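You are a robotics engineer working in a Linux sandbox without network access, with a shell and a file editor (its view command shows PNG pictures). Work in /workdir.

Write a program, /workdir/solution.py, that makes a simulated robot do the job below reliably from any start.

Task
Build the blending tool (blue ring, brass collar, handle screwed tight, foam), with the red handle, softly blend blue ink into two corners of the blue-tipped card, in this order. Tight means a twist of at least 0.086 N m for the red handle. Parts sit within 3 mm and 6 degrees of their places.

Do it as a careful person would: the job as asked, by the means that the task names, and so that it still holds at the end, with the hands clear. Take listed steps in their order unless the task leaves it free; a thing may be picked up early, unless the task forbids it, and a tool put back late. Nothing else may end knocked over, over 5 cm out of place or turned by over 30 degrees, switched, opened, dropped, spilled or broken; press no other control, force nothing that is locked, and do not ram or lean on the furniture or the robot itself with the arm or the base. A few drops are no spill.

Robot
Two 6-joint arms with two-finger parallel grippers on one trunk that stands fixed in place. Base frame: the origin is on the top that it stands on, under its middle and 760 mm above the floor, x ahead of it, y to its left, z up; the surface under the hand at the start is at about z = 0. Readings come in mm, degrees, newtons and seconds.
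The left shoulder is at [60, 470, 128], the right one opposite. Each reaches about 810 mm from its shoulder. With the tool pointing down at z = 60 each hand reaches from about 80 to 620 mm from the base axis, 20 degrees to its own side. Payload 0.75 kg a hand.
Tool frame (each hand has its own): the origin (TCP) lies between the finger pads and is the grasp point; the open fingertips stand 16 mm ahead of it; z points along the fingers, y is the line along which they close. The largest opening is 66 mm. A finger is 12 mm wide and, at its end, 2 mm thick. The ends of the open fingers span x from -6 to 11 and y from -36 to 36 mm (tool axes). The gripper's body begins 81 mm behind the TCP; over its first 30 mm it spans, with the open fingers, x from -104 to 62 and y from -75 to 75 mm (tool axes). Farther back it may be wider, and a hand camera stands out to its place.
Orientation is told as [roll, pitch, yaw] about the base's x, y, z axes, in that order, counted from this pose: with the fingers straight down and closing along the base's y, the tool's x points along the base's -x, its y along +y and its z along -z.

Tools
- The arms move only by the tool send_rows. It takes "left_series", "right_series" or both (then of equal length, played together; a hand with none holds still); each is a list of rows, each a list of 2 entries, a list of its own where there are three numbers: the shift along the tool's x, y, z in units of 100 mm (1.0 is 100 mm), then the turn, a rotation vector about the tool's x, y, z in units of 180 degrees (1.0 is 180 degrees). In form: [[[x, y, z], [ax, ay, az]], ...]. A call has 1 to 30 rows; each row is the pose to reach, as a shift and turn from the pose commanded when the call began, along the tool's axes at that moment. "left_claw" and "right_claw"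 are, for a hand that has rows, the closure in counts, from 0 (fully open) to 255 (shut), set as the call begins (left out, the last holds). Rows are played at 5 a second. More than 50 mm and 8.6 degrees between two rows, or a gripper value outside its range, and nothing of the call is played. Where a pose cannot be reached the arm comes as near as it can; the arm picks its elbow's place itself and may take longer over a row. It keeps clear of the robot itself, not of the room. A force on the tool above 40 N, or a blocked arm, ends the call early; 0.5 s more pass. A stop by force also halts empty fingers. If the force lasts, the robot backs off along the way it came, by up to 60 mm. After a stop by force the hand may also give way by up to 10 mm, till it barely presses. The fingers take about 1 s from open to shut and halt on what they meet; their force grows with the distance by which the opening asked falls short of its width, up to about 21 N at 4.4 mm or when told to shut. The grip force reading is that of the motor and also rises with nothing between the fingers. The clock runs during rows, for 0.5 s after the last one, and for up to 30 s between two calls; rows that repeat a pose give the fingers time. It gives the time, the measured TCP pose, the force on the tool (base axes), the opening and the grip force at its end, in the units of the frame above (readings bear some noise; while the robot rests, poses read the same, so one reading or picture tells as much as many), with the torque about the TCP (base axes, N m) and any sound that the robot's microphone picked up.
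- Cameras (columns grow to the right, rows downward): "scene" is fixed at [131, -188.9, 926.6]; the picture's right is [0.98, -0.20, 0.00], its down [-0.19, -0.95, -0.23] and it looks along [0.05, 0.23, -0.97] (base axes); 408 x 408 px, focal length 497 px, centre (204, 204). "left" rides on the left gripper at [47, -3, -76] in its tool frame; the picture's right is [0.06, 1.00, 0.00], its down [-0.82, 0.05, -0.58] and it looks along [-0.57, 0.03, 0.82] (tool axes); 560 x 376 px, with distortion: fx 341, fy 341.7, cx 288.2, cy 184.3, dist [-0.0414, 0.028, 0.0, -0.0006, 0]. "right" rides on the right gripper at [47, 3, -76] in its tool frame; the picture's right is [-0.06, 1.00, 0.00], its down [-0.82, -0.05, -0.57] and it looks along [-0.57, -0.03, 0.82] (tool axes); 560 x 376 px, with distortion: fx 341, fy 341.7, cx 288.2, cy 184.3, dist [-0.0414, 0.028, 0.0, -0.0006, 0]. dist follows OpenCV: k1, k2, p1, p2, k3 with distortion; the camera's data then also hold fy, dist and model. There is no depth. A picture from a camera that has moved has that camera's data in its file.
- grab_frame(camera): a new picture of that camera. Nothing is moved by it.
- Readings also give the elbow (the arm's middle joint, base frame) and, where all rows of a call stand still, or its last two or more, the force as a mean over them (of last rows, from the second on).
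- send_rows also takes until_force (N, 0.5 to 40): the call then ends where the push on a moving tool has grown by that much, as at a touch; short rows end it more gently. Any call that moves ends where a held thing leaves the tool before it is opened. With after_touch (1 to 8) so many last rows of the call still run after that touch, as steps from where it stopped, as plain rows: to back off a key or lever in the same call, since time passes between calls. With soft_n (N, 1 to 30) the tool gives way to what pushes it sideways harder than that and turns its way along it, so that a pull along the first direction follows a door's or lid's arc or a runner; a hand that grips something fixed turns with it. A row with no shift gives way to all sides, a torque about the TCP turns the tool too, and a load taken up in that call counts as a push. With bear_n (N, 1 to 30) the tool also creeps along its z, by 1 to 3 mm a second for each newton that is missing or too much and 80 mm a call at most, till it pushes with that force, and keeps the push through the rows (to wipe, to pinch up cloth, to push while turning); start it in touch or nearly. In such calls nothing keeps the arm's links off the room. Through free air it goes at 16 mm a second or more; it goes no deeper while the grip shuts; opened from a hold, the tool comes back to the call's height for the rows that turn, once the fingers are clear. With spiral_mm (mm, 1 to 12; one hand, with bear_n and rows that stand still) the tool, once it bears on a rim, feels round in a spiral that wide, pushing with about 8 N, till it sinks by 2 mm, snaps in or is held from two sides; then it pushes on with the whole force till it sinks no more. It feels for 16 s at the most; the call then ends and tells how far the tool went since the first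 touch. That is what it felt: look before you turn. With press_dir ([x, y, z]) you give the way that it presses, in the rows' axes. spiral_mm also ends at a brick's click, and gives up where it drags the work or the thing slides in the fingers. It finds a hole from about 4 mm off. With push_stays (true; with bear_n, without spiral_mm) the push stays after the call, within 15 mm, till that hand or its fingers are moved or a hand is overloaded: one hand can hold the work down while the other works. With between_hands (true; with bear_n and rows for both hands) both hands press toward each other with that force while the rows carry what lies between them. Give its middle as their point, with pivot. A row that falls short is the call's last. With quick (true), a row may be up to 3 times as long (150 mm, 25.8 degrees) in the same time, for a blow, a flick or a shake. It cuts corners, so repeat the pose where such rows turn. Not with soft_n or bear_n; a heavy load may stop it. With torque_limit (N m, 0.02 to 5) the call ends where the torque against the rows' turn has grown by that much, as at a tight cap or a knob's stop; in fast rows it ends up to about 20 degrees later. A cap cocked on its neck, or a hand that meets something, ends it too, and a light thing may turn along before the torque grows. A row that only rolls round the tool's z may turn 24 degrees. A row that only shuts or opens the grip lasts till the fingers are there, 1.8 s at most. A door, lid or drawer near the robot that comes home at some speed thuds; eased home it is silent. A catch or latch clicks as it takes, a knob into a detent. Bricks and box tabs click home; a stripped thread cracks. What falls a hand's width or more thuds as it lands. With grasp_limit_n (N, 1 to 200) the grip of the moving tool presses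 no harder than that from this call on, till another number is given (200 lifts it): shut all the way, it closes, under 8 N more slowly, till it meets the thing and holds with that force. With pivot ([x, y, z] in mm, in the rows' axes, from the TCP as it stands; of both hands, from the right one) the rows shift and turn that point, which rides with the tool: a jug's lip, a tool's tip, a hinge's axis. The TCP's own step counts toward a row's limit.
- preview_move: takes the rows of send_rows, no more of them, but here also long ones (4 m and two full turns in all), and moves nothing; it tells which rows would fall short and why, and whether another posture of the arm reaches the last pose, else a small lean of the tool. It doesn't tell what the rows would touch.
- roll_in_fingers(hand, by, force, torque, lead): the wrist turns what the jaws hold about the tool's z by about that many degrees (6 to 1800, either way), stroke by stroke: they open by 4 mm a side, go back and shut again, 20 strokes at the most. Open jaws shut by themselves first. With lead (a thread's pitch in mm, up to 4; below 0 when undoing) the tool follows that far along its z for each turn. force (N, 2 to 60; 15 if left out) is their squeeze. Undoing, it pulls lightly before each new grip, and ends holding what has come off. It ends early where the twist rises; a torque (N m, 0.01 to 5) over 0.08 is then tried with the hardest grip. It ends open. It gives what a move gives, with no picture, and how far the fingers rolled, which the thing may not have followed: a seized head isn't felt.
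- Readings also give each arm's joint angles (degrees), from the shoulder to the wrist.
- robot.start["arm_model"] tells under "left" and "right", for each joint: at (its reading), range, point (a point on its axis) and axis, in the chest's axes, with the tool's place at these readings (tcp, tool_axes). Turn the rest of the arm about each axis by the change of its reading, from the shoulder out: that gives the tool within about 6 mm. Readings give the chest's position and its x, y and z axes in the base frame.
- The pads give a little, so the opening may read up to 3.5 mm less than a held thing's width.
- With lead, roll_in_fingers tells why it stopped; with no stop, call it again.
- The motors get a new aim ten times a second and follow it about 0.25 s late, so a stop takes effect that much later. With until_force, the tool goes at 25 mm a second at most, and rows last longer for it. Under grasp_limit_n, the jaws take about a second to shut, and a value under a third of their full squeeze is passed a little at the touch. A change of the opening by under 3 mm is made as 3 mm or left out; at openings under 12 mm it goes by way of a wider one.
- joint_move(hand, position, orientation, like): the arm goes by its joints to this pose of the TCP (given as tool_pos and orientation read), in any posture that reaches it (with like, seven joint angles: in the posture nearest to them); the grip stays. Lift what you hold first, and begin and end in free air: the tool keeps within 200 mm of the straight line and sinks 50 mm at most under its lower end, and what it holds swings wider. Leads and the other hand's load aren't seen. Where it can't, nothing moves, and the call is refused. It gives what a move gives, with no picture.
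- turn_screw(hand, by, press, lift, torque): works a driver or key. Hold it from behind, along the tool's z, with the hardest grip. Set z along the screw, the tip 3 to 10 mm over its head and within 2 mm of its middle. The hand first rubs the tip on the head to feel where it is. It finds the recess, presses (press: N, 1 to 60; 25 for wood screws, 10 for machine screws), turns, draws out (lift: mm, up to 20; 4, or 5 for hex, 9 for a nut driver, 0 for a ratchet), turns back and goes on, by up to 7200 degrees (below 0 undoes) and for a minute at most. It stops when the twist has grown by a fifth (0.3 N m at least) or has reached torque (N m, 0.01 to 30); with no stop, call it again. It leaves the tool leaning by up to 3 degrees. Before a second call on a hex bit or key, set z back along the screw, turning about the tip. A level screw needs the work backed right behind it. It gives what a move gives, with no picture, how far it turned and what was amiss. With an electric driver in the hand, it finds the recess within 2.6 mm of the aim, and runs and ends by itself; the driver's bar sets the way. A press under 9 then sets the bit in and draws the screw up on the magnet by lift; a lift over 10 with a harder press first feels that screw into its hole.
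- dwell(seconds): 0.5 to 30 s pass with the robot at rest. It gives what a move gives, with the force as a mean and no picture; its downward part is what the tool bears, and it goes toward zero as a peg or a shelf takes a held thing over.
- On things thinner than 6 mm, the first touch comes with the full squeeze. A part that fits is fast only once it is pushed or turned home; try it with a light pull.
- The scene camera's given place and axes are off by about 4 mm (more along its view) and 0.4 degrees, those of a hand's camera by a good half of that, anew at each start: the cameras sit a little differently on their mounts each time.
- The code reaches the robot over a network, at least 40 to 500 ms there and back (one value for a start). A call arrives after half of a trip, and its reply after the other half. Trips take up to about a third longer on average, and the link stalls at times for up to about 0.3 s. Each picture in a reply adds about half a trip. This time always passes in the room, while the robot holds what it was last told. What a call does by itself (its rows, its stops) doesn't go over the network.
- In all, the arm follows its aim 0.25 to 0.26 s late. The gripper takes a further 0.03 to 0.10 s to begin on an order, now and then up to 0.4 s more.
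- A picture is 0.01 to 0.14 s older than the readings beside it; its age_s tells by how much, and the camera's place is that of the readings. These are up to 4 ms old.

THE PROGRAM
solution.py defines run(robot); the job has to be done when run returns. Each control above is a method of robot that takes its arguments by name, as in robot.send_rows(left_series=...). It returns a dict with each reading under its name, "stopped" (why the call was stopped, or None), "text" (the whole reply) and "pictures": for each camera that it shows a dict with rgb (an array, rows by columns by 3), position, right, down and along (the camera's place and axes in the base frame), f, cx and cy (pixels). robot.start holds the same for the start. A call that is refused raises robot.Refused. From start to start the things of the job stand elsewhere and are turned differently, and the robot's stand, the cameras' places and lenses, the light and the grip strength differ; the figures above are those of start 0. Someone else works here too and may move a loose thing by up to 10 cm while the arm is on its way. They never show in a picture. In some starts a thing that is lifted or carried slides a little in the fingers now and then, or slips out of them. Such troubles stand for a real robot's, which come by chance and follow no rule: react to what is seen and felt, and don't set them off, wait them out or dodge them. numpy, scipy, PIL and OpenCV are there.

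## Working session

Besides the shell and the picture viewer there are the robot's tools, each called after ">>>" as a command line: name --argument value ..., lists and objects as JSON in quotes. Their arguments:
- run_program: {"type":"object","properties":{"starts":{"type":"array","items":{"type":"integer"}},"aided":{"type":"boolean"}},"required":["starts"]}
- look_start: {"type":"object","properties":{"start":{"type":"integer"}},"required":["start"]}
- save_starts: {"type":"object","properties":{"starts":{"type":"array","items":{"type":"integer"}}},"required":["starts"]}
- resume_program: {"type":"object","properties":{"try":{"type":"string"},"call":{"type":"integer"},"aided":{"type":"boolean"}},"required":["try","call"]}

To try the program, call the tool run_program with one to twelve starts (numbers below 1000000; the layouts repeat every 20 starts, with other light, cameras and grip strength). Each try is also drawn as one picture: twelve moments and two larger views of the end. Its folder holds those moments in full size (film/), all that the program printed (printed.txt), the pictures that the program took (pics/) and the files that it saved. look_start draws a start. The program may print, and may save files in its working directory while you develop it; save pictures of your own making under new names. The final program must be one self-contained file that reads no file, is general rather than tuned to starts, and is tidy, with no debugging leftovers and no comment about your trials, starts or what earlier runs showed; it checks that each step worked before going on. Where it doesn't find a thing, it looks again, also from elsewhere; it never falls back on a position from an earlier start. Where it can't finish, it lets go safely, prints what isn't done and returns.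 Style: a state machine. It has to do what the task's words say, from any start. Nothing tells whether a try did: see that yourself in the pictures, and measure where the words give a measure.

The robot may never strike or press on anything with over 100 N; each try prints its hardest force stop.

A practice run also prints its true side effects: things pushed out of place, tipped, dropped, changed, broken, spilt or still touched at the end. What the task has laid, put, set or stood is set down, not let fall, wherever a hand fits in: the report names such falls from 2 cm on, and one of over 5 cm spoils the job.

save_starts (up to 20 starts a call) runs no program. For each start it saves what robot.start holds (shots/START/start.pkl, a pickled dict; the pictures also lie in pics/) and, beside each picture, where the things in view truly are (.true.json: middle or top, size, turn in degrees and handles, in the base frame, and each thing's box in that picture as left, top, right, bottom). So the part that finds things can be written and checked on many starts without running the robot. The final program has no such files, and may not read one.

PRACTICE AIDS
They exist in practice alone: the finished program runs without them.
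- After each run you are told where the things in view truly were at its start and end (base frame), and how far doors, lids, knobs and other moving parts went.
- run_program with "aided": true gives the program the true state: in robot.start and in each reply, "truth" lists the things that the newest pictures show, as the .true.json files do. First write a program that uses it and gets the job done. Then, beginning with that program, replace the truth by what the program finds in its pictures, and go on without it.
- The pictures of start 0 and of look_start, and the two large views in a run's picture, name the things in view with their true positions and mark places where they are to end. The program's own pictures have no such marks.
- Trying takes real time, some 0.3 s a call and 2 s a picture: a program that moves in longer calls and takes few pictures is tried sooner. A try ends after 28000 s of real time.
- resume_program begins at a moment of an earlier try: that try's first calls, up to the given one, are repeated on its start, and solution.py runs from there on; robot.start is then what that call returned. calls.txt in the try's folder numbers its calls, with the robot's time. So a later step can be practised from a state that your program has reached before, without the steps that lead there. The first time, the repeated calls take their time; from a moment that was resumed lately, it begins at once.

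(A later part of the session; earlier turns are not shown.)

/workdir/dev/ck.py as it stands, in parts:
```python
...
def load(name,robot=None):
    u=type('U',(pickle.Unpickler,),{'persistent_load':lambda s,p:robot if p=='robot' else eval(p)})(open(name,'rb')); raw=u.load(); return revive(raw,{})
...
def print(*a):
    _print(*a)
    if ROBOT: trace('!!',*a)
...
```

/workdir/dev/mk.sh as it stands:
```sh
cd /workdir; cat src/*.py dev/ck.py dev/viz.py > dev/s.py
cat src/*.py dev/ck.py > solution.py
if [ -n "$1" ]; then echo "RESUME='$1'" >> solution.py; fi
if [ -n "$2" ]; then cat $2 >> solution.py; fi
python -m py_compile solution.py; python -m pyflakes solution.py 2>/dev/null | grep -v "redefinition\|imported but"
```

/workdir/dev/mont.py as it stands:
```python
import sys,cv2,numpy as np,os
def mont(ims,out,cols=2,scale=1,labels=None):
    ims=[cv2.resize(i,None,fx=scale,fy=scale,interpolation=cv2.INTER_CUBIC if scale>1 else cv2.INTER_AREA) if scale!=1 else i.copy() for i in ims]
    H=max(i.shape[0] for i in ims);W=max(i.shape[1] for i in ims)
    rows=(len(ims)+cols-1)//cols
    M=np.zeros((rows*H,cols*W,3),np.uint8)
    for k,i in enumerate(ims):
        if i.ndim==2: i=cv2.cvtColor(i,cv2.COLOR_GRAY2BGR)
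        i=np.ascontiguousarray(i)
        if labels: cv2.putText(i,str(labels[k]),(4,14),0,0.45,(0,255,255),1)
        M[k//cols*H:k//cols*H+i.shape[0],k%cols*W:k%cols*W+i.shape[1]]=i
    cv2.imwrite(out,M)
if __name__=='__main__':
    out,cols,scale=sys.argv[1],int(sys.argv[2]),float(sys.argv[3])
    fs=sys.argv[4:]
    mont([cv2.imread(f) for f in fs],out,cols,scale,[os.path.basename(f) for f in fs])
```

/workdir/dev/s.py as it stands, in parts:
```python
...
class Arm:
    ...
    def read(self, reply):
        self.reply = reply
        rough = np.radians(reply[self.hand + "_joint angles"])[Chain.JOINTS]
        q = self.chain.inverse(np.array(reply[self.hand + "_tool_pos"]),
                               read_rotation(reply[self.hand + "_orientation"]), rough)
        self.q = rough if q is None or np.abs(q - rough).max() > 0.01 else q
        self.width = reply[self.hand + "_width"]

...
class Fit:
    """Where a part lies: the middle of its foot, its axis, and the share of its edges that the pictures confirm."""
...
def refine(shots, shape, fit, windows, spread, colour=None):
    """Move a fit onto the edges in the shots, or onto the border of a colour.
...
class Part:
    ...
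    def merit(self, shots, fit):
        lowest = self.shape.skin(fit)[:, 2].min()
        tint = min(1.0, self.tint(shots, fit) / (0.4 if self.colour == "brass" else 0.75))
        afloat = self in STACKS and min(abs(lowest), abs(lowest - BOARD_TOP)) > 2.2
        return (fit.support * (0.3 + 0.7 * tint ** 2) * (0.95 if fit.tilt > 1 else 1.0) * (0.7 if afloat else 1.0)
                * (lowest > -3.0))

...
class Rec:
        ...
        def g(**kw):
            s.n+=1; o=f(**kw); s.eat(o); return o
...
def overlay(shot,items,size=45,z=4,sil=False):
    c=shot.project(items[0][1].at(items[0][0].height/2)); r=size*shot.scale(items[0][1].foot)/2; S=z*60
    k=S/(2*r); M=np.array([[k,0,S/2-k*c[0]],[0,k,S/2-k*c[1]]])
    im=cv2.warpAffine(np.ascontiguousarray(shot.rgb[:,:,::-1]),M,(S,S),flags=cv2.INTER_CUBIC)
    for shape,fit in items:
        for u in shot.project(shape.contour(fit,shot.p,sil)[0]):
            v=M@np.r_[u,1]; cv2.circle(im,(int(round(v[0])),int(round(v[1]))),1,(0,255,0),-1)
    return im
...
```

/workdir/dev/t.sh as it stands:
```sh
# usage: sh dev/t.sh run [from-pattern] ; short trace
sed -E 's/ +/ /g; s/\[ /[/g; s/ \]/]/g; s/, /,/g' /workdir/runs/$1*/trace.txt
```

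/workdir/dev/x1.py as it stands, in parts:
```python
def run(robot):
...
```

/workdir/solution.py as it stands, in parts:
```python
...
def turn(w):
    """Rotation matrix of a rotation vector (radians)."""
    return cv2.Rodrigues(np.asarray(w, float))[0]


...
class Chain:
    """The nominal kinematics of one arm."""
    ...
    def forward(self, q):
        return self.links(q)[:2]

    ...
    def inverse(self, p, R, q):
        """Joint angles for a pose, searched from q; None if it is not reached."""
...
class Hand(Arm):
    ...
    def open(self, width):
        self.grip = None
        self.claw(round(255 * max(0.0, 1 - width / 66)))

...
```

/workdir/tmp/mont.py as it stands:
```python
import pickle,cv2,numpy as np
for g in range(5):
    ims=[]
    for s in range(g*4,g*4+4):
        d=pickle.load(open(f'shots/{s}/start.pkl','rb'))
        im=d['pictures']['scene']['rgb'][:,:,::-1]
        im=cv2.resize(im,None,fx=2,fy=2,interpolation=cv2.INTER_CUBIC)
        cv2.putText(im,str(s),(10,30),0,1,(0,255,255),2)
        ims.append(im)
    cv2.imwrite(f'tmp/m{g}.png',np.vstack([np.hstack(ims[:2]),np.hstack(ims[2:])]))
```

>>> run_program --starts '[42]' --aided true

```text
start 42: the program crashed; ended at 2 s after 1 calls; force stops 0; side effects: none; picture: runs/044_start42/film.png
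truly, at the start (base frame, mm): wooden head middle [182.0, -94.0, 22.0], turned 87.0 degrees; blue ring middle [349.0, -103.0, 4.0], turned -170.0 degrees; brass collar middle [218.0, -158.0, 13.0], turned 41.0 degrees; fresh foam disc middle [282.0, -180.0, 12.0], turned -88.0 degrees; red handle middle [357.0, -198.0, 9.0], turned 33.0 degrees; white card with a blue corner middle [289.0, 127.0, 1.0], its own corners [[220.0, 181.0, 0.0], [219.0, 73.0, 0.0], [359.0, 72.0, 0.0], [359.0, 180.0, 0.0]], 100% lying open; white gift tag blank middle [435.0, 480.0, 1.0], its own corners [[396.0, 511.0, 0.0], [390.0, 458.0, 0.0], [475.0, 449.0, 0.0], [480.0, 502.0, 0.0]], 100% lying open; kraft gift tag blank middle [432.0, 570.0, 1.0], its own corners [[387.0, 593.0, 0.0], [392.0, 539.0, 0.0], [477.0, 547.0, 0.0], [472.0, 600.0, 0.0]], 100% lying open; red ink pad lid middle [500.0, 355.0, 12.0], turned -79.0 degrees; blue ink pad lid middle [298.0, 352.0, 7.0], turned -70.0 degrees; red ink pad middle [500.0, 355.0, 8.0], turned -79.0 degrees; spare blending tool middle [585.0, 450.0, 36.0], turned -90.0 degrees; blending tool for red ink middle [595.0, 360.0, 42.0], turned -90.0 degrees; scrap card with trial dabs middle [458.0, 680.0, 1.0], its own corners [[381.0, 724.0, 0.0], [396.0, 617.0, 0.0], [535.0, 636.0, 0.0], [520.0, 743.0, 0.0]], 100% lying open; red foam pad middle [595.0, 360.0, 3.0], turned -90.0 degrees; heat tool switch middle [355.0, -436.0, 55.0], turned to -12.0 degrees (shut -12.0, open 12.0)
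truly, at the end (base frame, mm): wooden head middle [182.0, -94.0, 22.0], turned 87.0 degrees; blue ring middle [349.0, -103.0, 4.0], turned -170.0 degrees; brass collar middle [218.0, -158.0, 13.0], turned 41.0 degrees; fresh foam disc middle [282.0, -180.0, 12.0], turned -88.0 degrees; red handle middle [357.0, -198.0, 9.0], turned 33.0 degrees; white card with a blue corner middle [289.0, 127.0, 1.0], its own corners [[220.0, 181.0, 0.0], [219.0, 73.0, 0.0], [359.0, 72.0, 0.0], [359.0, 180.0, 0.0]], 100% lying open; blue ink pad lid middle [298.0, 352.0, 7.0], turned -70.0 degrees; white gift tag blank middle [435.0, 480.0, 1.0], its own corners [[396.0, 511.0, 0.0], [390.0, 458.0, 0.0], [475.0, 449.0, 0.0], [480.0, 502.0, 0.0]], 100% lying open; heat tool switch middle [355.0, -436.0, 55.0], turned to -12.0 degrees (shut -12.0, open 12.0); kraft gift tag blank middle [432.0, 570.0, 1.0], its own corners [[387.0, 593.0, 0.0], [392.0, 539.0, 0.0], [477.0, 547.0, 0.0], [472.0, 600.0, 0.0]], 100% lying open; craft heat tool middle [296.0, -435.0, 25.0], turned -90.0 degrees; blue ink pad middle [205.0, 318.0, 8.0], turned -64.0 degrees; rubber roller middle [334.0, -320.0, 16.0], turned to 1.8 degrees (shut 0.0, open 360.0); ink roller middle [267.0, -320.0, 7.0], turned -90.0 degrees; red ink pad lid middle [500.0, 355.0, 12.0], turned -79.0 degrees; embosser lever middle [267.0, -640.0, 115.0], turned to -0.0 degrees (shut 0.0, open 33.0)
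truly, parts that move: heat tool switch turns from -12 (shut) to 12 (open) degrees: -12 at the start, -12 to -12 on the way, -12 at the end; rubber roller turns from 0 (shut) to 360 (open) degrees: 1.8 at the start, 1.8 to 1.8 on the way, 1.8 at the end; embosser lever turns from 0 (shut) to 33 (open) degrees: -0 at the start, -0 to -0 on the way, -0 at the end
Traceback (most recent call last):
  File "solution.py", line 2132, in run
    if hand=='right': b=Arm(robot,'left'); b.move([300,480,280],tool_pose(0))
                                           ~~~~~~^^^^^^^^^^^^^^^^^^^^^^^^^^^^
  File "solution.py", line 321, in move
    self.follow(self.line(np.asarray(p, float), R, step, degrees))
    ~~~~~~~~~~~^^^^^^^^^^^^^^^^^^^^^^^^^^^^^^^^^^^^^^^^^^^^^^^^^^^
  File "solution.py", line 308, in follow
    self.send(aims, rest)
    ~~~~~~~~~^^^^^^^^^^^^
  File "solution.py", line 2116, in send_logged
    r=a.reply; MOVES.append(dict(n=ROBOT and ROBOT.n,hand=a.hand,by=[n for n in names if n!='send'],q0=q0,aims=np.array(aims[-3:]),rest=rest,q=a.q.copy(),lag=a.lag.copy(),pose=a.pose(),J=a.chain.jacobian(a.q),F=r.get(a.hand+'_ft_force'),w=a.width,load=a.grip and a.grip.part.name))
                                                                                                                                                                                                                                                            ^^^^^^
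AttributeError: 'Arm' object has no attribute 'grip'
```

```bash
cd /workdir && sed -i "s/load=a.grip and a.grip.part.name/load=getattr(a,'grip',None) and a.grip.part.name/" dev/ck.py && sh dev/mk.sh "" dev/x1.py && cat > dev/fake.py <<'EOF'
# ideal robot without pictures, for dry runs of motion code
import pickle,numpy as np
from scipy.spatial.transform import Rotation
class Fake:
    class Refused(Exception): pass
    def __init__(s,S,k=2):
        s.S=S; s.start=pickle.load(open(f'/workdir/shots/{k}/start.pkl','rb')); s.c={h:S.Chain(s.start,h) for h in('left','right')}; s.q={h:c.home.copy() for h,c in s.c.items()}; s.w={'left':66,'right':66}
    def reply(s):
        o={'stopped':None,'text':'','time_s':0}
        for h,c in s.c.items():
            p,R=c.forward(s.q[h]); o[h+'_tool_pos']=p; o[h+'_orientation']=Rotation.from_matrix(R@s.S.TOOL_DOWN).as_euler('xyz',degrees=True); o[h+'_joint angles']=np.insert(np.degrees(s.q[h]),2,0); o[h+'_width']=s.w[h]; o[h+'_moment']=np.zeros(3)
        return o
    def dwell(s,**k): return s.reply()
    def send_rows(s,**k):
        for h,c in s.c.items():
            p,R=c.forward(s.q[h])
            for d,w in k.get(h+'_series',[]): s.q[h]=c.inverse(p+R@np.array(d)*100,R@s.S.turn(np.array(w)*np.pi),s.q[h])
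        return s.reply()
EOF
cd tmp && python -c "
import sys; sys.path[:0]=['/workdir','/workdir/dev']
import solution as S, fake; S.run(fake.Fake(S)); print(len(S.MOVES))"
```

```text
Traceback (most recent call last):
  File "<string>", line 3, in <module>
    import solution as S, fake; S.run(fake.Fake(S)); print(len(S.MOVES))
    ^^^^^^^^^^^^^^^^^^^^^^^^^^
ModuleNotFoundError: No module named 'fake'
```

```bash
cd /workdir && ls dev; sh dev/mk.sh "" dev/x1.py; echo rc $?
```

```text
base.py
c1.py
cam.py
ck.py
data.py
e1.py
e10.py
e11.py
e12.py
e13.py
e14.py
e15.py
e16.py
e17.py
e18.py
e19.py
e2.py
e20.py
e21.py
e22.py
e23.py
e24.py
e25.py
e26.py
e3.py
e4.py
e5.py
e6.py
e7.py
e8.py
e9.py
ebase.py
k.py
kin.py
mk.sh
mont.py
rec.py
reg.py
s.py
t.sh
v.py
viz.py
x1.py
rc 1
```

```bash
cd /workdir && sed -i 's/; python -m pyflakes.*$//' dev/mk.sh && sh dev/mk.sh "" dev/x1.py && cat > dev/fake.py <<'EOF'
# ideal robot without pictures, for dry runs of motion code
import pickle,numpy as np
from scipy.spatial.transform import Rotation
class Fake:
    class Refused(Exception): pass
    def __init__(s,S,k=2):
        s.S=S; s.start=pickle.load(open(f'/workdir/shots/{k}/start.pkl','rb')); s.c={h:S.Chain(s.start,h) for h in('left','right')}; s.q={h:c.home.copy() for h,c in s.c.items()}; s.w={'left':66,'right':66}
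    def reply(s):
        o={'stopped':None,'text':'','time_s':0}
        for h,c in s.c.items():
            p,R=c.forward(s.q[h]); o[h+'_tool_pos']=p; o[h+'_orientation']=Rotation.from_matrix(R@s.S.TOOL_DOWN).as_euler('xyz',degrees=True); o[h+'_joint angles']=np.insert(np.degrees(s.q[h]),2,0); o[h+'_width']=s.w[h]; o[h+'_moment']=np.zeros(3)
        return o
    def dwell(s,**k): return s.reply()
    def send_rows(s,**k):
        for h,c in s.c.items():
            p,R=c.forward(s.q[h])
            for d,w in k.get(h+'_series',[]): s.q[h]=c.inverse(p+R@np.array(d)*100,R@s.S.turn(np.array(w)*np.pi),s.q[h])
        return s.reply()
EOF
cd tmp && python -c "
import sys; sys.path[:0]=['/workdir','/workdir/dev']
import solution as S, fake; S.run(fake.Fake(S)); print(len(S.MOVES))"
```

```text
202
```

>>> run_program --starts '[42]' --aided true

```text
start 42: the program ran to its end; ended at 360 s after 203 calls; force stops 0; side effects: none; picture: runs/045_start42/film.png
truly, at the start (base frame, mm): wooden head middle [182.0, -94.0, 22.0], turned 87.0 degrees; blue ring middle [349.0, -103.0, 4.0], turned -170.0 degrees; brass collar middle [218.0, -158.0, 13.0], turned 41.0 degrees; fresh foam disc middle [282.0, -180.0, 12.0], turned -88.0 degrees; red handle middle [357.0, -198.0, 9.0], turned 33.0 degrees; white card with a blue corner middle [289.0, 127.0, 1.0], its own corners [[220.0, 181.0, 0.0], [219.0, 73.0, 0.0], [359.0, 72.0, 0.0], [359.0, 180.0, 0.0]], 100% lying open; white gift tag blank middle [435.0, 480.0, 1.0], its own corners [[396.0, 511.0, 0.0], [390.0, 458.0, 0.0], [475.0, 449.0, 0.0], [480.0, 502.0, 0.0]], 100% lying open; kraft gift tag blank middle [432.0, 570.0, 1.0], its own corners [[387.0, 593.0, 0.0], [392.0, 539.0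, 0.0], [477.0, 547.0, 0.0], [472.0, 600.0, 0.0]], 100% lying open; red ink pad lid middle [500.0, 355.0, 12.0], turned -79.0 degrees; blue ink pad lid middle [298.0, 352.0, 7.0], turned -70.0 degrees; red ink pad middle [500.0, 355.0, 8.0], turned -79.0 degrees; spare blending tool middle [585.0, 450.0, 36.0], turned -90.0 degrees; blending tool for red ink middle [595.0, 360.0, 42.0], turned -90.0 degrees; scrap card with trial dabs middle [458.0, 680.0, 1.0], its own corners [[381.0, 724.0, 0.0], [396.0, 617.0, 0.0], [535.0, 636.0, 0.0], [520.0, 743.0, 0.0]], 100% lying open; red foam pad middle [595.0, 360.0, 3.0], turned -90.0 degrees; heat tool switch middle [355.0, -436.0, 55.0], turned to -12.0 degrees (shut -12.0, open 12.0)
truly, at the end (base frame, mm): wooden head middle [182.0, -94.0, 22.0], turned 87.0 degrees; blue ring middle [349.0, -103.0, 4.0], turned -170.0 degrees; brass collar middle [218.0, -158.0, 13.0], turned 41.0 degrees; fresh foam disc middle [282.0, -180.0, 12.0], turned -88.0 degrees; red handle middle [357.0, -198.0, 9.0], turned 33.0 degrees; white card with a blue corner middle [289.0, 127.0, 1.0], its own corners [[220.0, 181.0, 0.0], [219.0, 73.0, 0.0], [359.0, 72.0, 0.0], [359.0, 180.0, 0.0]], 100% lying open; teal ink pad lid middle [500.0, 110.0, 12.0], turned -87.0 degrees; black ink pad lid middle [504.0, -15.0, 12.0], turned -106.0 degrees; embosser lever middle [267.0, -640.0, 115.0], turned to -0.0 degrees (shut 0.0, open 33.0); heat tool switch middle [355.0, -436.0, 55.0], turned to -12.0 degrees (shut -12.0, open 12.0); craft heat tool middle [296.0, -435.0, 25.0], turned -90.0 degrees; yellow ink pad lid middle [504.0, 232.0, 12.0], turned -97.0 degrees; yellow ink pad middle [504.0, 232.0, 8.0], turned -97.0 degrees;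 blue ink pad middle [205.0, 318.0, 8.0], turned -64.0 degrees; blending parts board middle [257.0, -206.0, 9.0], turned 92.0 degrees; blue ink pad lid middle [298.0, 352.0, 7.0], turned -70.0 degrees
truly, parts that move: heat tool switch turns from -12 (shut) to 12 (open) degrees: -12 at the start, -12 to -12 on the way, -12 at the end; rubber roller turns from 0 (shut) to 360 (open) degrees: 1.8 at the start, 1.8 to 1.8 on the way, 1.8 at the end; embosser lever turns from 0 (shut) to 33 (open) degrees: -0 at the start, -0 to -0 on the way, -0 at the end; tool stand turntable turns from 0 (shut) to 360 (open) degrees: -0 at the start, -0 to -0 on the way, -0 at the end; embosser die slides from 0 (shut) to 8 (open) mm: -0 at the start, -0 to -0 on the way, -0 at the end
```

```bash
cd /workdir; cat > tmp/m3.py <<'EOF'
import pickle,numpy as np,sys
np.set_printoptions(precision=2,suppress=True,linewidth=200)
O=pickle.load(open(f'runs/{sys.argv[1]}/out.pkl','rb'))
for i in range(0,len(O),6):
    G=O[i:i+6]; E=np.array([g[4] for g in G]); Q=np.array([g[5] for g in G])
    if i%24==0: print(G[0][0],G[0][1],'joint travel',G[2][6])
    print(' step',G[0][2],'mean',E.mean(0),'sd',E.std(0),'rep',np.sqrt(((E[:3]-E[3:])**2).mean(0)/2),'q sd',Q.std(0))
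EOF
python tmp/m3.py 045_start42
```

```text
right [ 340. -118.   90.] joint travel [ 0.    0.86  1.64  0.   -2.51 -0.  ]
 step 1 mean [-0.1   0.27 -4.3 ] sd [0.32 0.54 1.39] rep [0.24 0.31 0.96] q sd [0.07 0.21 0.15 0.06 0.22 0.13]
 step 2 mean [-0.3   0.85 -3.85] sd [0.44 0.37 0.95] rep [0.15 0.52 0.63] q sd [0.06 0.17 0.15 0.04 0.15 0.09]
 step 4 mean [ 0.05  0.52 -4.42] sd [0.45 0.53 1.03] rep [0.48 0.54 1.08] q sd [0.07 0.2  0.23 0.05 0.2  0.15]
 step 8 mean [-0.37  0.62 -5.82] sd [0.68 0.47 2.28] rep [0.89 0.62 0.85] q sd [0.08 0.22 0.28 0.03 0.27 0.08]
right [ 200. -230.   90.] joint travel [ 0.    1.41  1.75  0.   -3.16 -0.  ]
 step 1 mean [ 0.03  1.42 -0.5 ] sd [0.37 0.31 0.36] rep [0.47 0.41 0.3 ] q sd [0.13 0.1  0.08 0.08 0.1  0.17]
 step 2 mean [ 0.27  1.02 -0.83] sd [0.31 0.2  0.21] rep [0.38 0.2  0.28] q sd [0.11 0.05 0.04 0.08 0.06 0.15]
 step 4 mean [ 0.48  1.27 -1.02] sd [0.28 0.23 0.53] rep [0.26 0.26 0.55] q sd [0.05 0.09 0.13 0.04 0.16 0.06]
 step 8 mean [ 0.23  0.83 -1.32] sd [0.18 0.31 0.43] rep [0.24 0.38 0.44] q sd [0.08 0.08 0.09 0.08 0.18 0.09]
right [400. -30.  90.] joint travel [ 0.   -0.04  2.94  0.   -2.9   0.  ]
 step 1 mean [-0.68  1.03 -7.98] sd [0.31 0.41 3.45] rep [0.22 0.5  4.09] q sd [0.03 0.24 0.24 0.07 0.19 0.07]
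 step 2 mean [ 0.2   0.75 -4.22] sd [0.33 0.33 1.66] rep [0.42 0.44 2.25] q sd [0.03 0.1  0.15 0.04 0.13 0.14]
 step 4 mean [0.67 1.17 0.23] sd [0.52 0.57 2.35] rep [0.32 0.23 1.74] q sd [0.02 0.05 0.4  0.02 0.22 0.15]
 step 8 mean [0.65 0.87 0.22] sd [0.5  0.77 1.48] rep [0.42 0.96 1.84] q sd [0.07 0.03 0.34 0.01 0.17 0.14]
left [300.  60. 100.] joint travel [ 0.    0.68  1.84  0.   -2.52 -0.  ]
 step 1 mean [ 0.48  1.27 -5.25] sd [0.42 0.31 1.48] rep [0.56 0.33 0.97] q sd [0.05 0.16 0.11 0.04 0.09 0.03]
 step 2 mean [ 0.13  1.52 -4.82] sd [0.28 0.44 1.39] rep [0.37 0.63 1.18] q sd [0.07 0.16 0.19 0.06 0.18 0.09]
 step 4 mean [ 0.17  1.52 -3.55] sd [0.44 0.23 1.6 ] rep [0.48 0.3  1.11] q sd [0.05 0.15 0.19 0.02 0.27 0.03]
 step 8 mean [ 0.18  1.72 -4.3 ] sd [0.43 0.33 2.12] rep [0.48 0.23 0.82] q sd [0.06 0.17 0.17 0.04 0.15 0.03]
```

```bash
cd /workdir
sh dev/t.sh 043_start41 | grep -v "^grip\|^stud\|^last look" | sed -E 's/ ring\[.*llar[^ ]*//; s/ disc.*//' | awk '/== RING/{p=1} p' | head -75 | cut -c1-150
```

```text
== RING call 60 t143 head[310,-150,22]t0y12 ndle[259,-299,16]t83y-132
examine [361.27 -245.53 4.26] [('blue ring',([360.93,-245.77,0.04]),0,0.84)] #1
grasp blue ring -0.02 (([362.43,-243.17,17.54]),([0.,0.,-1.]),39.0)
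at [0.72 -0.76 0.3]
width 23.60
over True [0.03 0.04 0.38]
height 36.93 [0.19 0. 0.19]
seat 18.13
== INSPECT call 94 t192 head[311,-150,22]t0y12 ndle[259,-299,16]t83y-132
examine [317.7 -144.51 21.5] [('wooden head',([317.13,-144.71,-0.05]),0,0.24),('head with the ring',([317.46,-144.73,-0.03]),0,0.79),('head with the c
== COLLAR call 99 t200 head[311,-150,22]t0y12 ndle[259,-299,16]t83y-132
examine [181.69 -258.65 3.92] [('brass collar',([181.18,-258.2 ,0.47]),0,0.91)] #6
grasp brass collar -1.03 (([178.18,-258.2 ,17.97]),([0.,0.,-1.]),33.0)
at [0.89 0.91 0.39]
width 17.90
over True [0.24 -0.4 0.28]
height 42.71 [1.55 -0. 0.39]
over True [0.22 0.17 0.15]
height 36.99 [0.55 -0. 0.15]
seat 26.50
== INSPECT call 149 t274 head[312,-149,22]t0y12 ndle[259,-299,16]t83y-132
examine [318.57 -144.02 21.5] [('head with the ring',([318.66,-144.04,-0.27]),0,0.2),('head with the collar',([318.89,-144.04,0.03]),0,0.3),('tool',([
examine [318.83 -143.9 21.4] [('head with the ring',([318.48,-144.12,-0.17]),0,0.21),('head with the collar',([318.81,-144.1 ,0.21]),0,0.78),('tool',(
== STAND call 167 t313 head[312,-149,22]t0y12 ndle[259,-299,16]t83y-132
examine [266.67 -295.8 14.29] [('red handle',([272. ,-321.57,12.66]),87,0.64)] #14
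grasp red handle -90.00 None
grasp red handle -90.00 None
!! Trouble with standing the handle up: there is no room to grasp the red handle
== INSPECT call 175 t328 head[312,-149,22]t0y12 ndle[259,-299,16]t83y-132
examine [318.81 -144.1 21.71] [('head with the ring',([318.66,-143.95,0.02]),0,0.2),('head with the collar',([318.84,-143.93,0.29]),0,0.33),('tool',([
examine [318.89 -143.94 21.45] [('head with the ring',([318.57,-144.04,-0.3]),0,0.21),('head with the collar',([318.83,-144. ,-0.04]),0,0.78),('tool',
== STAND call 192 t366 head[312,-149,22]t0y12 ndle[259,-299,16]t83y-132
examine [265.56 -294.36 14.12] [('red handle',([272.15,-321.94,12.52]),84,0.68)] #17
grasp red handle -18.03 (([261.76,-272.9 ,25.7]),([0.09,-0.41,-0.91]),34)
at [0.58 0.53 0.35]
width 17.20
put red handle -1.54 [372.17 -276.94 50.37] [0.75 -0.42 -0.52] tilt 0.00
sunk True [1.04 -1.05 0.35]
examine [381.08 -279.92 26.97] [('red handle',([380.63,-279.9 ,0.48]),0,0.82)] #20
grasp red handle -0.04 (([381.63,-279.9 ,19.48]),([0.,0.,-1.]),34)
at [1.53 -0.26 0.43]
width 16.30
over False [0.69 0.55 0.18]
height 43.74 [1.29 0. 0.54]
examine [318.83 -144. 21.46] [('head with the collar',([319.53,-142.87,-0.35]),0,0.83)] #28
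examine [319.53 -142.87 21.15] [('head with the collar',([319.66,-143.03,-0.13]),0,0.8)] #33
examine [319.66 -143.03 21.37] [('head with the collar',([319.59,-143.01,-0.59]),0,0.82)] #38
examine [319.59 -143.01 20.91] [('head with the collar',([319.58,-142.97,-0.3]),0,0.8)] #43
examine [319.58 -142.97 21.2] [('head with the collar',([319.44,-143.02,-0.69]),0,0.82)] #48
examine [319.44 -143.02 20.81] [('head with the collar',([319.55,-143.03,-0.6]),0,0.82)] #53
examine [319.55 -143.03 20.9] [('head with the collar',([319.49,-142.95,-0.59]),0,0.83)] #58
!! Trouble with standing the handle up: the red handle does not go over the stud
put red handle -0.09 [368.96 -219.14 17.21] [0.19 -0. -0.98] tilt 9.15
sunk True [1.7 2.03 0.6]
== INSPECT call 316 t581 head[313,-148,22]t0y13 ndle[368,-223,28]t0y-38
examine [319.49 -142.95 20.91] [('head with the ring',([319.53,-142.87,-0.33]),0,0.21),('head with the collar',([319.62,-142.91,-0.11]),0,0.8),('tool'
== STAND call 321 t589 head[313,-148,22]t0y13 ndle[368,-223,28]t0y-38
examine [380.47 -219.04 31.11] [('red handle',([375.71,-217.2 ,1.05]),0,0.76)] #60
grasp red handle -0.04 (([374.71,-217.2 ,20.05]),([0.,0.,-1.]),34)
at [0.59 0.05 0.19]
width 16.30
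over True [0.15 0.64 0.26]
height 40.14 [0.76 0. 0.21]
examine [319.62 -142.91 21.39] [('head with the collar',([320.75,-141.73,-0.26]),0,0.81)] #68
examine [320.75 -141.73 21.24] [('head with the collar',([320.74,-141.9 ,-0.28]),0,0.82)] #73
examine [320.74 -141.9 21.22] [('head with the collar',([320.68,-141.95,-0.49]),0,0.81)] #78
examine [320.68 -141.95 21.01] [('head with the collar',([320.69,-141.55,-0.51]),0,0.83)] #83
examine [320.69 -141.55 20.99] [('head with the collar',([320.8 ,-141.87,-0.41]),0,0.79)] #88
examine [320.8 -141.87 21.09] [('head with the collar',([320.54,-141.77,-0.38]),0,0.82)] #93
examine [320.54 -141.78 21.12] [('head with the collar',([320.71,-141.68,-0.26]),0,0.77)] #98
!! Trouble with standing the handle up: the red handle does not go over the stud
put red handle -0.21 [372.3 -219.38 18.98] [0.35 0. -0.94] tilt 0.00
sunk False [2.65 -0.59 1.06]
== INSPECT call 413 t745 head[314,-147,22]t0y14 ndle[374,-224,28]t0y-37
examine [320.71 -141.68 21.24] [('head with the ring',([320.84,-141.82,-0.35]),0,0.2),('head with the collar',([320.93,-141.82,-0.08]),0,0.31),('tool'
```

```bash
cd /workdir && sh dev/t.sh 043_start41 | grep "#1[0-3]$" | grep examine | cut -c 30-260;  sh dev/t.sh 043_start41 | grep -v "^grip\|^stud\|^last look\|^examine\|^grasp\|^width\|^at \|^stroke\|^over" | sed -E 's/ ring\[.*llar[^ ]*//; s/ disc.*//' | awk '/== INSPECT call 413/{p=1} p' | grep -n -A1 -B2 "!!" | cut -c1-130 | head -60
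```

```text
 [('head with the ring',([318.66,-144.04,-0.27]),0,0.2),('head with the collar',([318.89,-144.04,0.03]),0,0.3),('tool',([318.85,-144.02,-0.42]),0,0.18)] #12
[('head with the ring',([318.48,-144.12,-0.17]),0,0.21),('head with the collar',([318.81,-144.1 ,0.21]),0,0.78),('tool',([318.77,-144.1 ,-0.19]),0,0.18)] #13
3-height 36.69 [0.11 -0. 0.23]
4-== SCREW call 462 t832 head[314,-147,22]t0y14 ndle[306,-150,73]t22y113
5:!! Trouble with screwing the handle on: the fingers did not close on the handle as they should
6-== INSPECT call 477 t868 head[314,-146,22]t0y14 ndle[349,-98,9]t89y-123
--
9-sunk True [1.51 -0.99 0.18]
10-height 43.46 [1.32 0. 0.43]
11:!! Trouble with standing the handle up: the red handle does not go over the stud
12-put red handle -0.19 [371.61 -239.51 19.74] [0.35 0. -0.94] tilt 0.00
--
17-height 39.35 [2.31 0. 0.64]
18-== SCREW call 708 t1278 head[317,-143,21]t0y-4 ndle[317,-143,66]t0y-83
19:!! Trouble with screwing the handle on: the fingers did not close on the handle as they should
20-== INSPECT call 723 t1314 head[296,-113,15]t95y-125 ndle[261,-87,11]t95y81
21:!! Trouble with checking the tool: the head with the collar is not to be found
22-== INSPECT call 802 t1479 head[296,-113,15]t95y-125 ndle[261,-87,11]t95y81
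23:!! Trouble with checking the tool: the head with the collar is not to be found
24-== INSPECT call 894 t1682 head[296,-113,15]t95y-125 ndle[261,-87,11]t95y81
--
108-== BLEND call 1418 t2764 head[197,30,55]t4y-18 ndle[197,27,97]t4y-107
109-watch blue-tipped card [290.26 82.9 0.5] 170.89 1.00 #276
110:!! Trouble with blending two corners: the tool has slid in the fingers
111-put tool with the foam -0.22 [384.84 177.38 54.71] [-0.32 0.15 -0.94] tilt 0.00
--
144-watch blue-tipped card [299.2 94.94 0.5] 170.02 0.56 #306
145-tint 0 nan [nan,nan] 1
146:!! Trouble with blending two corners: the card's corner is not to be seen
147-put tool with the foam -0.10 [360.22 198.85 55.85] [0.02 -0.03 -1.] tilt 0.00
--
167-== BLEND call 1644 t3245 head[242,76,61]t8y-14 ndle[242,70,102]t8y-101
168-watch blue-tipped card [331.38 102.33 0.5] 168.24 1.00 #330
169:!! Trouble with blending two corners: the tool has slid in the fingers
170-put tool with the foam -0.15 [216.67 181.35 59.77] [0.13 -0.07 -0.99] tilt 0.00
--
172-== INSPECT call 1674 t3286 head[220,184,28]t0y22 ndle[220,184,69]t0y-65
173-== HAND_OVER call 1679 t3294 head[220,184,28]t0y22 ndle[220,184,69]t0y-65
174:!! Trouble with passing the tool to the left hand: the fingers came to rest short of the tool with the foam
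175-== INSPECT call 1694 t3321 head[220,184,28]t0y22 ndle[220,184,69]t0y-65
```

```bash
cd /workdir && sh dev/t.sh 043_start41 | awk '/== TIGHTEN/{p=1} p' | grep -v "^grip\|^stud\|^last look\|^examine\|^grasp\|^width\|^stroke\|^over" | sed -E 's/ ring\[.*llar[^ ]*//; s/ ndle.*disc/ disc/; s/blue-tipped //' | cut -c1-110 | head -64
```

```text
== TIGHTEN call 1074 t2081 head[278,-93,22]t0y-103 disc[278,-224,12]t180y-90
at [0.53 -0.63 0.35]
stayed 0.36
[-0.02 0.05 -0.01 -0.02 0.02 0.01 -0.04 -0. 0.05 -0.03 0.02 -0.05 0.03 -0. 0.06]
head seen [1.44 -1.27 -0.06] [1. 0. -0.01] 0.66 #213
head held [0.36 0.07 0.4] 29.60
[0.13 0.08 0.11 0.14 0.14 0.15 0.2 0.19 0.16 0.12 0.17 0.12 0.05 0.02 0.18]
twist 0.17 16.30 29.60
put tool -0.02 [382.25 -220.61 52.87] [-0.01 -0. -1.] tilt 0.00
sunk True [0.79 0.75 0.36]
== INSPECT call 1158 t2202 head[374,-225,22]t0y-59 disc[278,-224,12]t180y-90
== FOAM call 1163 t2209 head[374,-225,22]t0y-59 disc[278,-224,12]t180y-90
at [0.31 -1.5 0.16]
foam seen [0.38 0.08 -0.] 0.84 #219
foam touch True [2.38 -0.3 0.45]
put tool with the foam -0.01 [220.78 -40.47 58.12] [0. 0.01 -1.] tilt 0.00
sunk True [0.73 -0.92 0.33]
== INSPECT call 1202 t2276 head[214,-44,28]t0y-27 disc[213,-44,3]t180y-69
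== HAND_OVER call 1207 t2284 head[214,-44,28]t0y-27 disc[213,-44,3]t180y-69
at [1.25 -2.41 0.27]
== INK call 1224 t2318 head[216,-45,45]t0y-28 disc[215,-45,21]t180y-70
watch open ink pad [199.24 295.72 5.] 91.38 1.00 #225
tap None 45.00
tap None 44.29
== BLEND call 1239 t2355 head[199,294,93]t1y10 disc[199,294,68]t179y-32
corners [(-0.0,([224.61,26.11,0.5])),(-0.0,([363.32,135.38,0.5])),(-0.0,([223.63,134.11,0.5]))]
watch card [293.81 81.06 0.5] 180.55 1.00 #228
tint 3 0.00 [0.0,0.0] 0
brush 1.50 [1.15 -0.07 0.54]
== BLEND call 1254 t2390 head[215,124,65]t0y-3 disc[214,124,40]t180y-45
watch card [293.41 81.15 0.5] 180.38 1.00 #231
tint 3 0.04 [0.04,0.02] 1
brush 2.30 [0.7 0.67 0.2]
== BLEND call 1269 t2423 head[234,126,62]t2y-6 disc[233,127,37]t178y-48
watch card [294.79 81.97 0.5] 178.59 1.00 #234
tint 3 0.05 [0.05,nan] 2
== INK call 1273 t2430 head[310,172,101]t1y-3 disc[309,172,76]t179y-44
watch open ink pad [198.67 296.6 5.] 91.14 1.00 #237
tap None 44.31
== BLEND call 1283 t2455 head[198,294,94]t1y5 disc[197,293,69]t179y-36
watch card [294.69 81.8 0.5] 178.62 1.00 #240
tint 3 0.06 [0.06,0.06] 0
brush 2.30 [0.89 1.62 0.58]
== BLEND call 1298 t2490 head[214,128,67]t1y-7 disc[213,128,42]t179y-49
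watch card [297.56 82.19 0.5] 177.15 1.00 #243
tint 3 0.09 [0.09,0.09] 1
brush 3.10 [0.63 0.42 0.19]
== BLEND call 1313 t2523 head[238,121,67]t1y-9 disc[237,121,42]t179y-50
watch card [298.34 79.63 0.5] 176.38 1.00 #246
tint 3 0.15 [0.15,0.15] 2
brush 3.10 [0.76 0.09 0.33]
== BLEND call 1328 t2557 head[219,123,65]t1y-8 disc[218,123,40]t179y-50
watch card [293.94 78.76 0.5] 175.82 1.00 #249
tint 3 0.24 [0.24,0.23] 3
brush 3.10 [0.69 -0.91 0.36]
== BLEND call 1343 t2590 head[233,111,64]t2y-9 disc[232,112,40]t178y-50
watch card [287.55 73.14 0.5] 175.39 1.00 #252
tint 3 0.27 [0.26,0.27] 4
== INK call 1347 t2598 head[274,199,105]t2y24 disc[273,198,80]t178y-18
watch open ink pad [198.29 296.76 5.] 92.20 1.00 #255
tap None 45.24
== BLEND call 1356 t2620 head[198,293,93]t0y2 disc[197,293,69]t180y-39
watch card [287.8 73.15 0.5] 175.61 1.00 #258
tint 3 0.26 [0.26,0.26] 0
```

```bash
cd /workdir && cat > tmp/t7.py <<'EOF'
import pickle,glob
class U(pickle.Unpickler):
    def persistent_load(s,p): return None
for r in ('037_start0','030_start0','036_start0'):
    L=U(open(f'runs/{r}/log.pkl','rb')).load(); k=0
    for i,e in enumerate(L):
        if len(e)==3 and isinstance(e[1],dict) and 'after_touch' in e[1]:
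            o=e[2]; print(r,o['stopped'],[k for k in o if not k.startswith(('left_','right_'))],L[i-1][2].get('left_tool_pos'),o['left_tool_pos'],round(o['time_s']-L[i-1][2]['time_s'],1)); 
            if not k: print(o['text'][:330])
            k+=1
EOF
python tmp/t7.py
```

```text
037_start0 None ['stopped', 'time_s', "left joints allow a turn about the tool's z of", 'a touch in row 12; it went on from row 21', 'chest position', 'chest axes', 'truth', 'pictures'] [270.9, 321.2, 83.2] [268.1, 322.5, 116.2] 4.1Traceback (most recent call last):
  File "/workdir/tmp/t7.py", line 9, in <module>
    if not k: print(o['text'][:330])
                    ~^^^^^^^^
KeyError: 'text'
```

```bash
cd /workdir && sed -i "s/if not k: print(o\['text'\]\[:330\])/print({k:v for k,v in o.items() if 'touch' in k})/; s/\[k for k in o if not k.startswith(('left_','right_'))\],//" tmp/t7.py && python tmp/t7.py | paste - - | cut -c1-220; grep -rn "touch" runs/0[23]*/printed.txt | head -5 | cut -c1-250
```

```text
037_start0 None [270.9, 321.2, 83.2] [268.1, 322.5, 116.2] 4.1	{'a touch in row 12; it went on from row 21': ''}
037_start0 None [270.5, 322.5, 82.5] [267.7, 324.5, 116.2] 4.1	{'a touch in row 12; it went on from row 21': ''}
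037_start0 None [271.9, 322.5, 82.6] [268.3, 323.1, 115.6] 4.1	{'a touch in row 12; it went on from row 21': ''}
030_start0 None [272.2, 321.3, 83.3] [268.5, 323.7, 116.2] 4.2	{'a touch in row 12; it went on from row 21': ''}
030_start0 None [272.2, 321.6, 82.9] [268.9, 322.1, 115.2] 4.2	{'a touch in row 13; it went on from row 21': ''}
030_start0 None [270.7, 322.7, 81.6] [267.4, 324.5, 115.6] 4.2	{'a touch in row 12; it went on from row 21': ''}
030_start0 None [271.4, 321.6, 82.1] [269.8, 323.3, 116.7] 4.0	{'a touch in row 12; it went on from row 21': ''}
036_start0 None [272.1, 321.1, 83.1] [268.9, 323.7, 116.4] 4.0	{'a touch in row 12; it went on from row 21': ''}
036_start0 None [271.6, 322.0, 81.8] [269.5, 323.9, 115.3] 3.9	{'a touch in row 11; it went on from row 21': ''}
036_start0 None [269.8, 321.0, 82.3] [268.1, 323.2, 115.7] 4.1	{'a touch in row 12; it went on from row 21': ''}
```

```bash
cd /workdir && cat > tmp/t8.py <<'EOF'
import sys,glob,cv2; sys.path.insert(0,'dev')
from mont import mont
ls=open('runs/043_start41/calls.txt').read().split('\n'); g=[int(l.split()[0]) for l in ls if 'grab' in l]
fs=sorted(glob.glob('runs/043_start41/pics/*.png'),key=lambda f:int(f.split('/')[-1].split('_')[0])); fs=[f for f in fs if not f.split('/')[-1].startswith('000')]
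print(len(g),len(fs))
sel=[f for c,f in zip(g,fs) if 149<c<=175]
mont([cv2.imread(f)[20:220,180:380] for f in sel],'tmp/v.png',6,1)
EOF
python tmp/t8.py
```

```text
400 400
```

View /workdir/tmp/v.png

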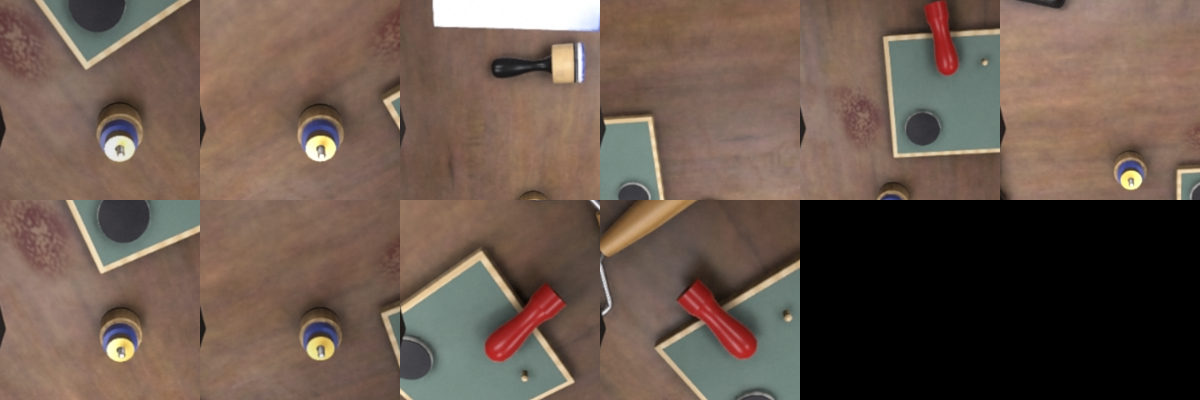

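```bash
cd /workdir && sh dev/t.sh 043_start42 | awk '/== RING/{p=1} /== TIGHTEN/{p=0} p' | grep -v "^grip\|^stud\|^last look\|^width\|^stroke" | sed -E 's/ ndle.*//' | cut -c1-170 | head -40
```

```text
== RING call 60 t147 head[182,-94,22]t0y87 ring[349,-103,4]t0y-170 llar[218,-158,13]t0y41
examine [347.57 -99.06 3.94] [('blue ring',([347.76,-99.1 ,-0.25]),0,0.96)] #1
grasp blue ring -0.01 (([350.36,-97.6 ,17.25]),([0.,0.,-1.]),39.0)
at [1.28 -0.82 0.36]
over True [0.14 -0.15 0.14]
height 36.73 [0.83 0. 0.33]
seat 18.93
== INSPECT call 96 t204 head[183,-95,22]t0y88 ring[183,-95,23]t0y-126 llar[218,-158,13]t0y41
examine [181.23 -91.86 21.5] [('wooden head',([181.47,-92.69,0.14]),0,0.24),('head with the ring',([181.67,-92.63,0.26]),0,0.85),('head with the collar',([181.62,-92.64,0
== COLLAR call 101 t213 head[183,-95,22]t0y88 ring[183,-95,23]t0y-126 llar[218,-158,13]t0y41
examine [220.48 -155.28 8.48] [('brass collar',([218.46,-155.66,5.84]),0,0.58)] #6
grasp brass collar -90.00 None
grasp brass collar -90.00 None
!! Trouble with the brass collar: there is no room to grasp the brass collar
== INSPECT call 109 t227 head[183,-95,22]t0y88 ring[183,-95,23]t0y-126 llar[218,-158,13]t0y41
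examine [181.67 -92.63 21.76] [('wooden head',([181.6 ,-92.71,-0.29]),0,0.24),('head with the ring',([181.79,-92.65,-0.1]),0,0.85),('head with the collar',([206.96,-145.3
== COLLAR call 113 t233 head[183,-95,22]t0y88 ring[183,-95,23]t0y-126 llar[218,-158,13]t0y41
examine [218.46 -155.66 9.84] [('brass collar',([218.46,-155.51,5.42]),0,0.55)] #8
examine [218.46 -155.51 9.42] [('brass collar',([220.83,-152.34,7.11]),25,0.55)] #9
grasp brass collar -32.39 (([221.99,-151.73,25.24]),([0.,0.,-1.]),33.0)
at [0.84 -1.06 0.11]
put brass collar -0.03 [145.63 -156.73 17.56] [-0.26 -0.15 -0.95] tilt 7.53
sunk True [1.37 -2.39 0.39]
examine [141.01 -159. 2.79] [('brass collar',([140.43,-161.13,-0.62]),0,0.92)] #11
grasp brass collar -0.04 (([143.03,-162.63,16.88]),([0.,0.,-1.]),33.0)
at [0.31 -0.82 0.15]
over True [0.29 -0.81 0.36]
height 42.84 [1.39 -0. 0.29]
over True [0.29 0.14 0.15]
height 36.62 [0.79 -0. 0.17]
seat 26.93
== INSPECT call 188 t355 head[184,-95,22]t0y88 ring[185,-94,23]t0y-126 llar[184,-95,31]t0y144
examine [182.03 -92.23 21.5] [('head with the ring',([182.98,-92. ,-0.02]),0,0.21),('head with the collar',([183. ,-92.23,-0.06]),0,0.77),('tool',([183.04,-92.18,-0.26]),
== STAND call 193 t363 head[184,-95,22]t0y88 ring[185,-94,23]t0y-126 llar[184,-95,31]t0y144
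examine [356.39 -194.55 9.02] [('red handle',([342.49,-170.05,8.6]),90,0.79)] #18
grasp red handle -10.09 (([367.2 ,-213.21,16.11]),([-0.21,0.37,-0.91]),34)
at [0.66 0.13 0.15]
put red handle -0.52 [373.25 -156.26 48.35] [0.78 -0.46 -0.42] tilt 0.00
sunk True [1.44 -0.15 0.36]
examine [381.56 -160.05 27.89] [('red handle',([382.13,-160.59,-0.23]),0,0.88)] #21
```

```bash
cd /workdir && python - <<'EOF'
import sys; sys.path.insert(0,'dev')
from s import *
L=load('runs/043_start42/log.pkl'); ims=[]
for k in(6,9):
    line,(shots,part,fit)=L[k]
    for s in shots: ims.append(overlay(s,[(part.shape,fit)],40,4))
    for z in(5,7,9,10):
        f=refine(shots,part.shape,Fit([220,-155,z]),(2,1.5,1,.7,.5),(3,3,.01)); print(k,z,f.foot,round(f.support,2),round(part.merit(shots,f),2))
    f=max((refine(shots,part.shape,Fit([x,y,9]),(1.5,1,.7,.5),(3,.1,.01)) for x in range(214,224,2) for y in range(-160,-150,2)),key=lambda f:f.support); print(f.foot,f.support,part.merit(shots,f))
    for s in shots: ims.append(overlay(s,[(part.shape,f)],40,4))
mont(ims,'tmp/v.png',4)
EOF
```

```text
6 5 [ 217.17 -154.82    9.07] 0.93 0.93
6 7 [ 217.17 -154.82    9.08] 0.93 0.93
6 9 [ 218.44 -155.09    9.28] 0.31 0.31
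6 10 [ 218.94 -155.77   11.83] 0.31 0.31
[ 217.17 -154.81    9.02] 0.9297850000873318 0.9297850000873318
9 5 [ 218.92 -153.39    3.83] 0.5 0.5
9 7 [ 218.7  -153.54    4.64] 0.53 0.53
9 9 [ 218.43 -154.1     7.22] 0.34 0.34
9 10 [ 217.61 -155.12   10.42] 0.52 0.52
[ 217.01 -154.74    9.  ] 0.9321239534885387 0.9321239534885387
```

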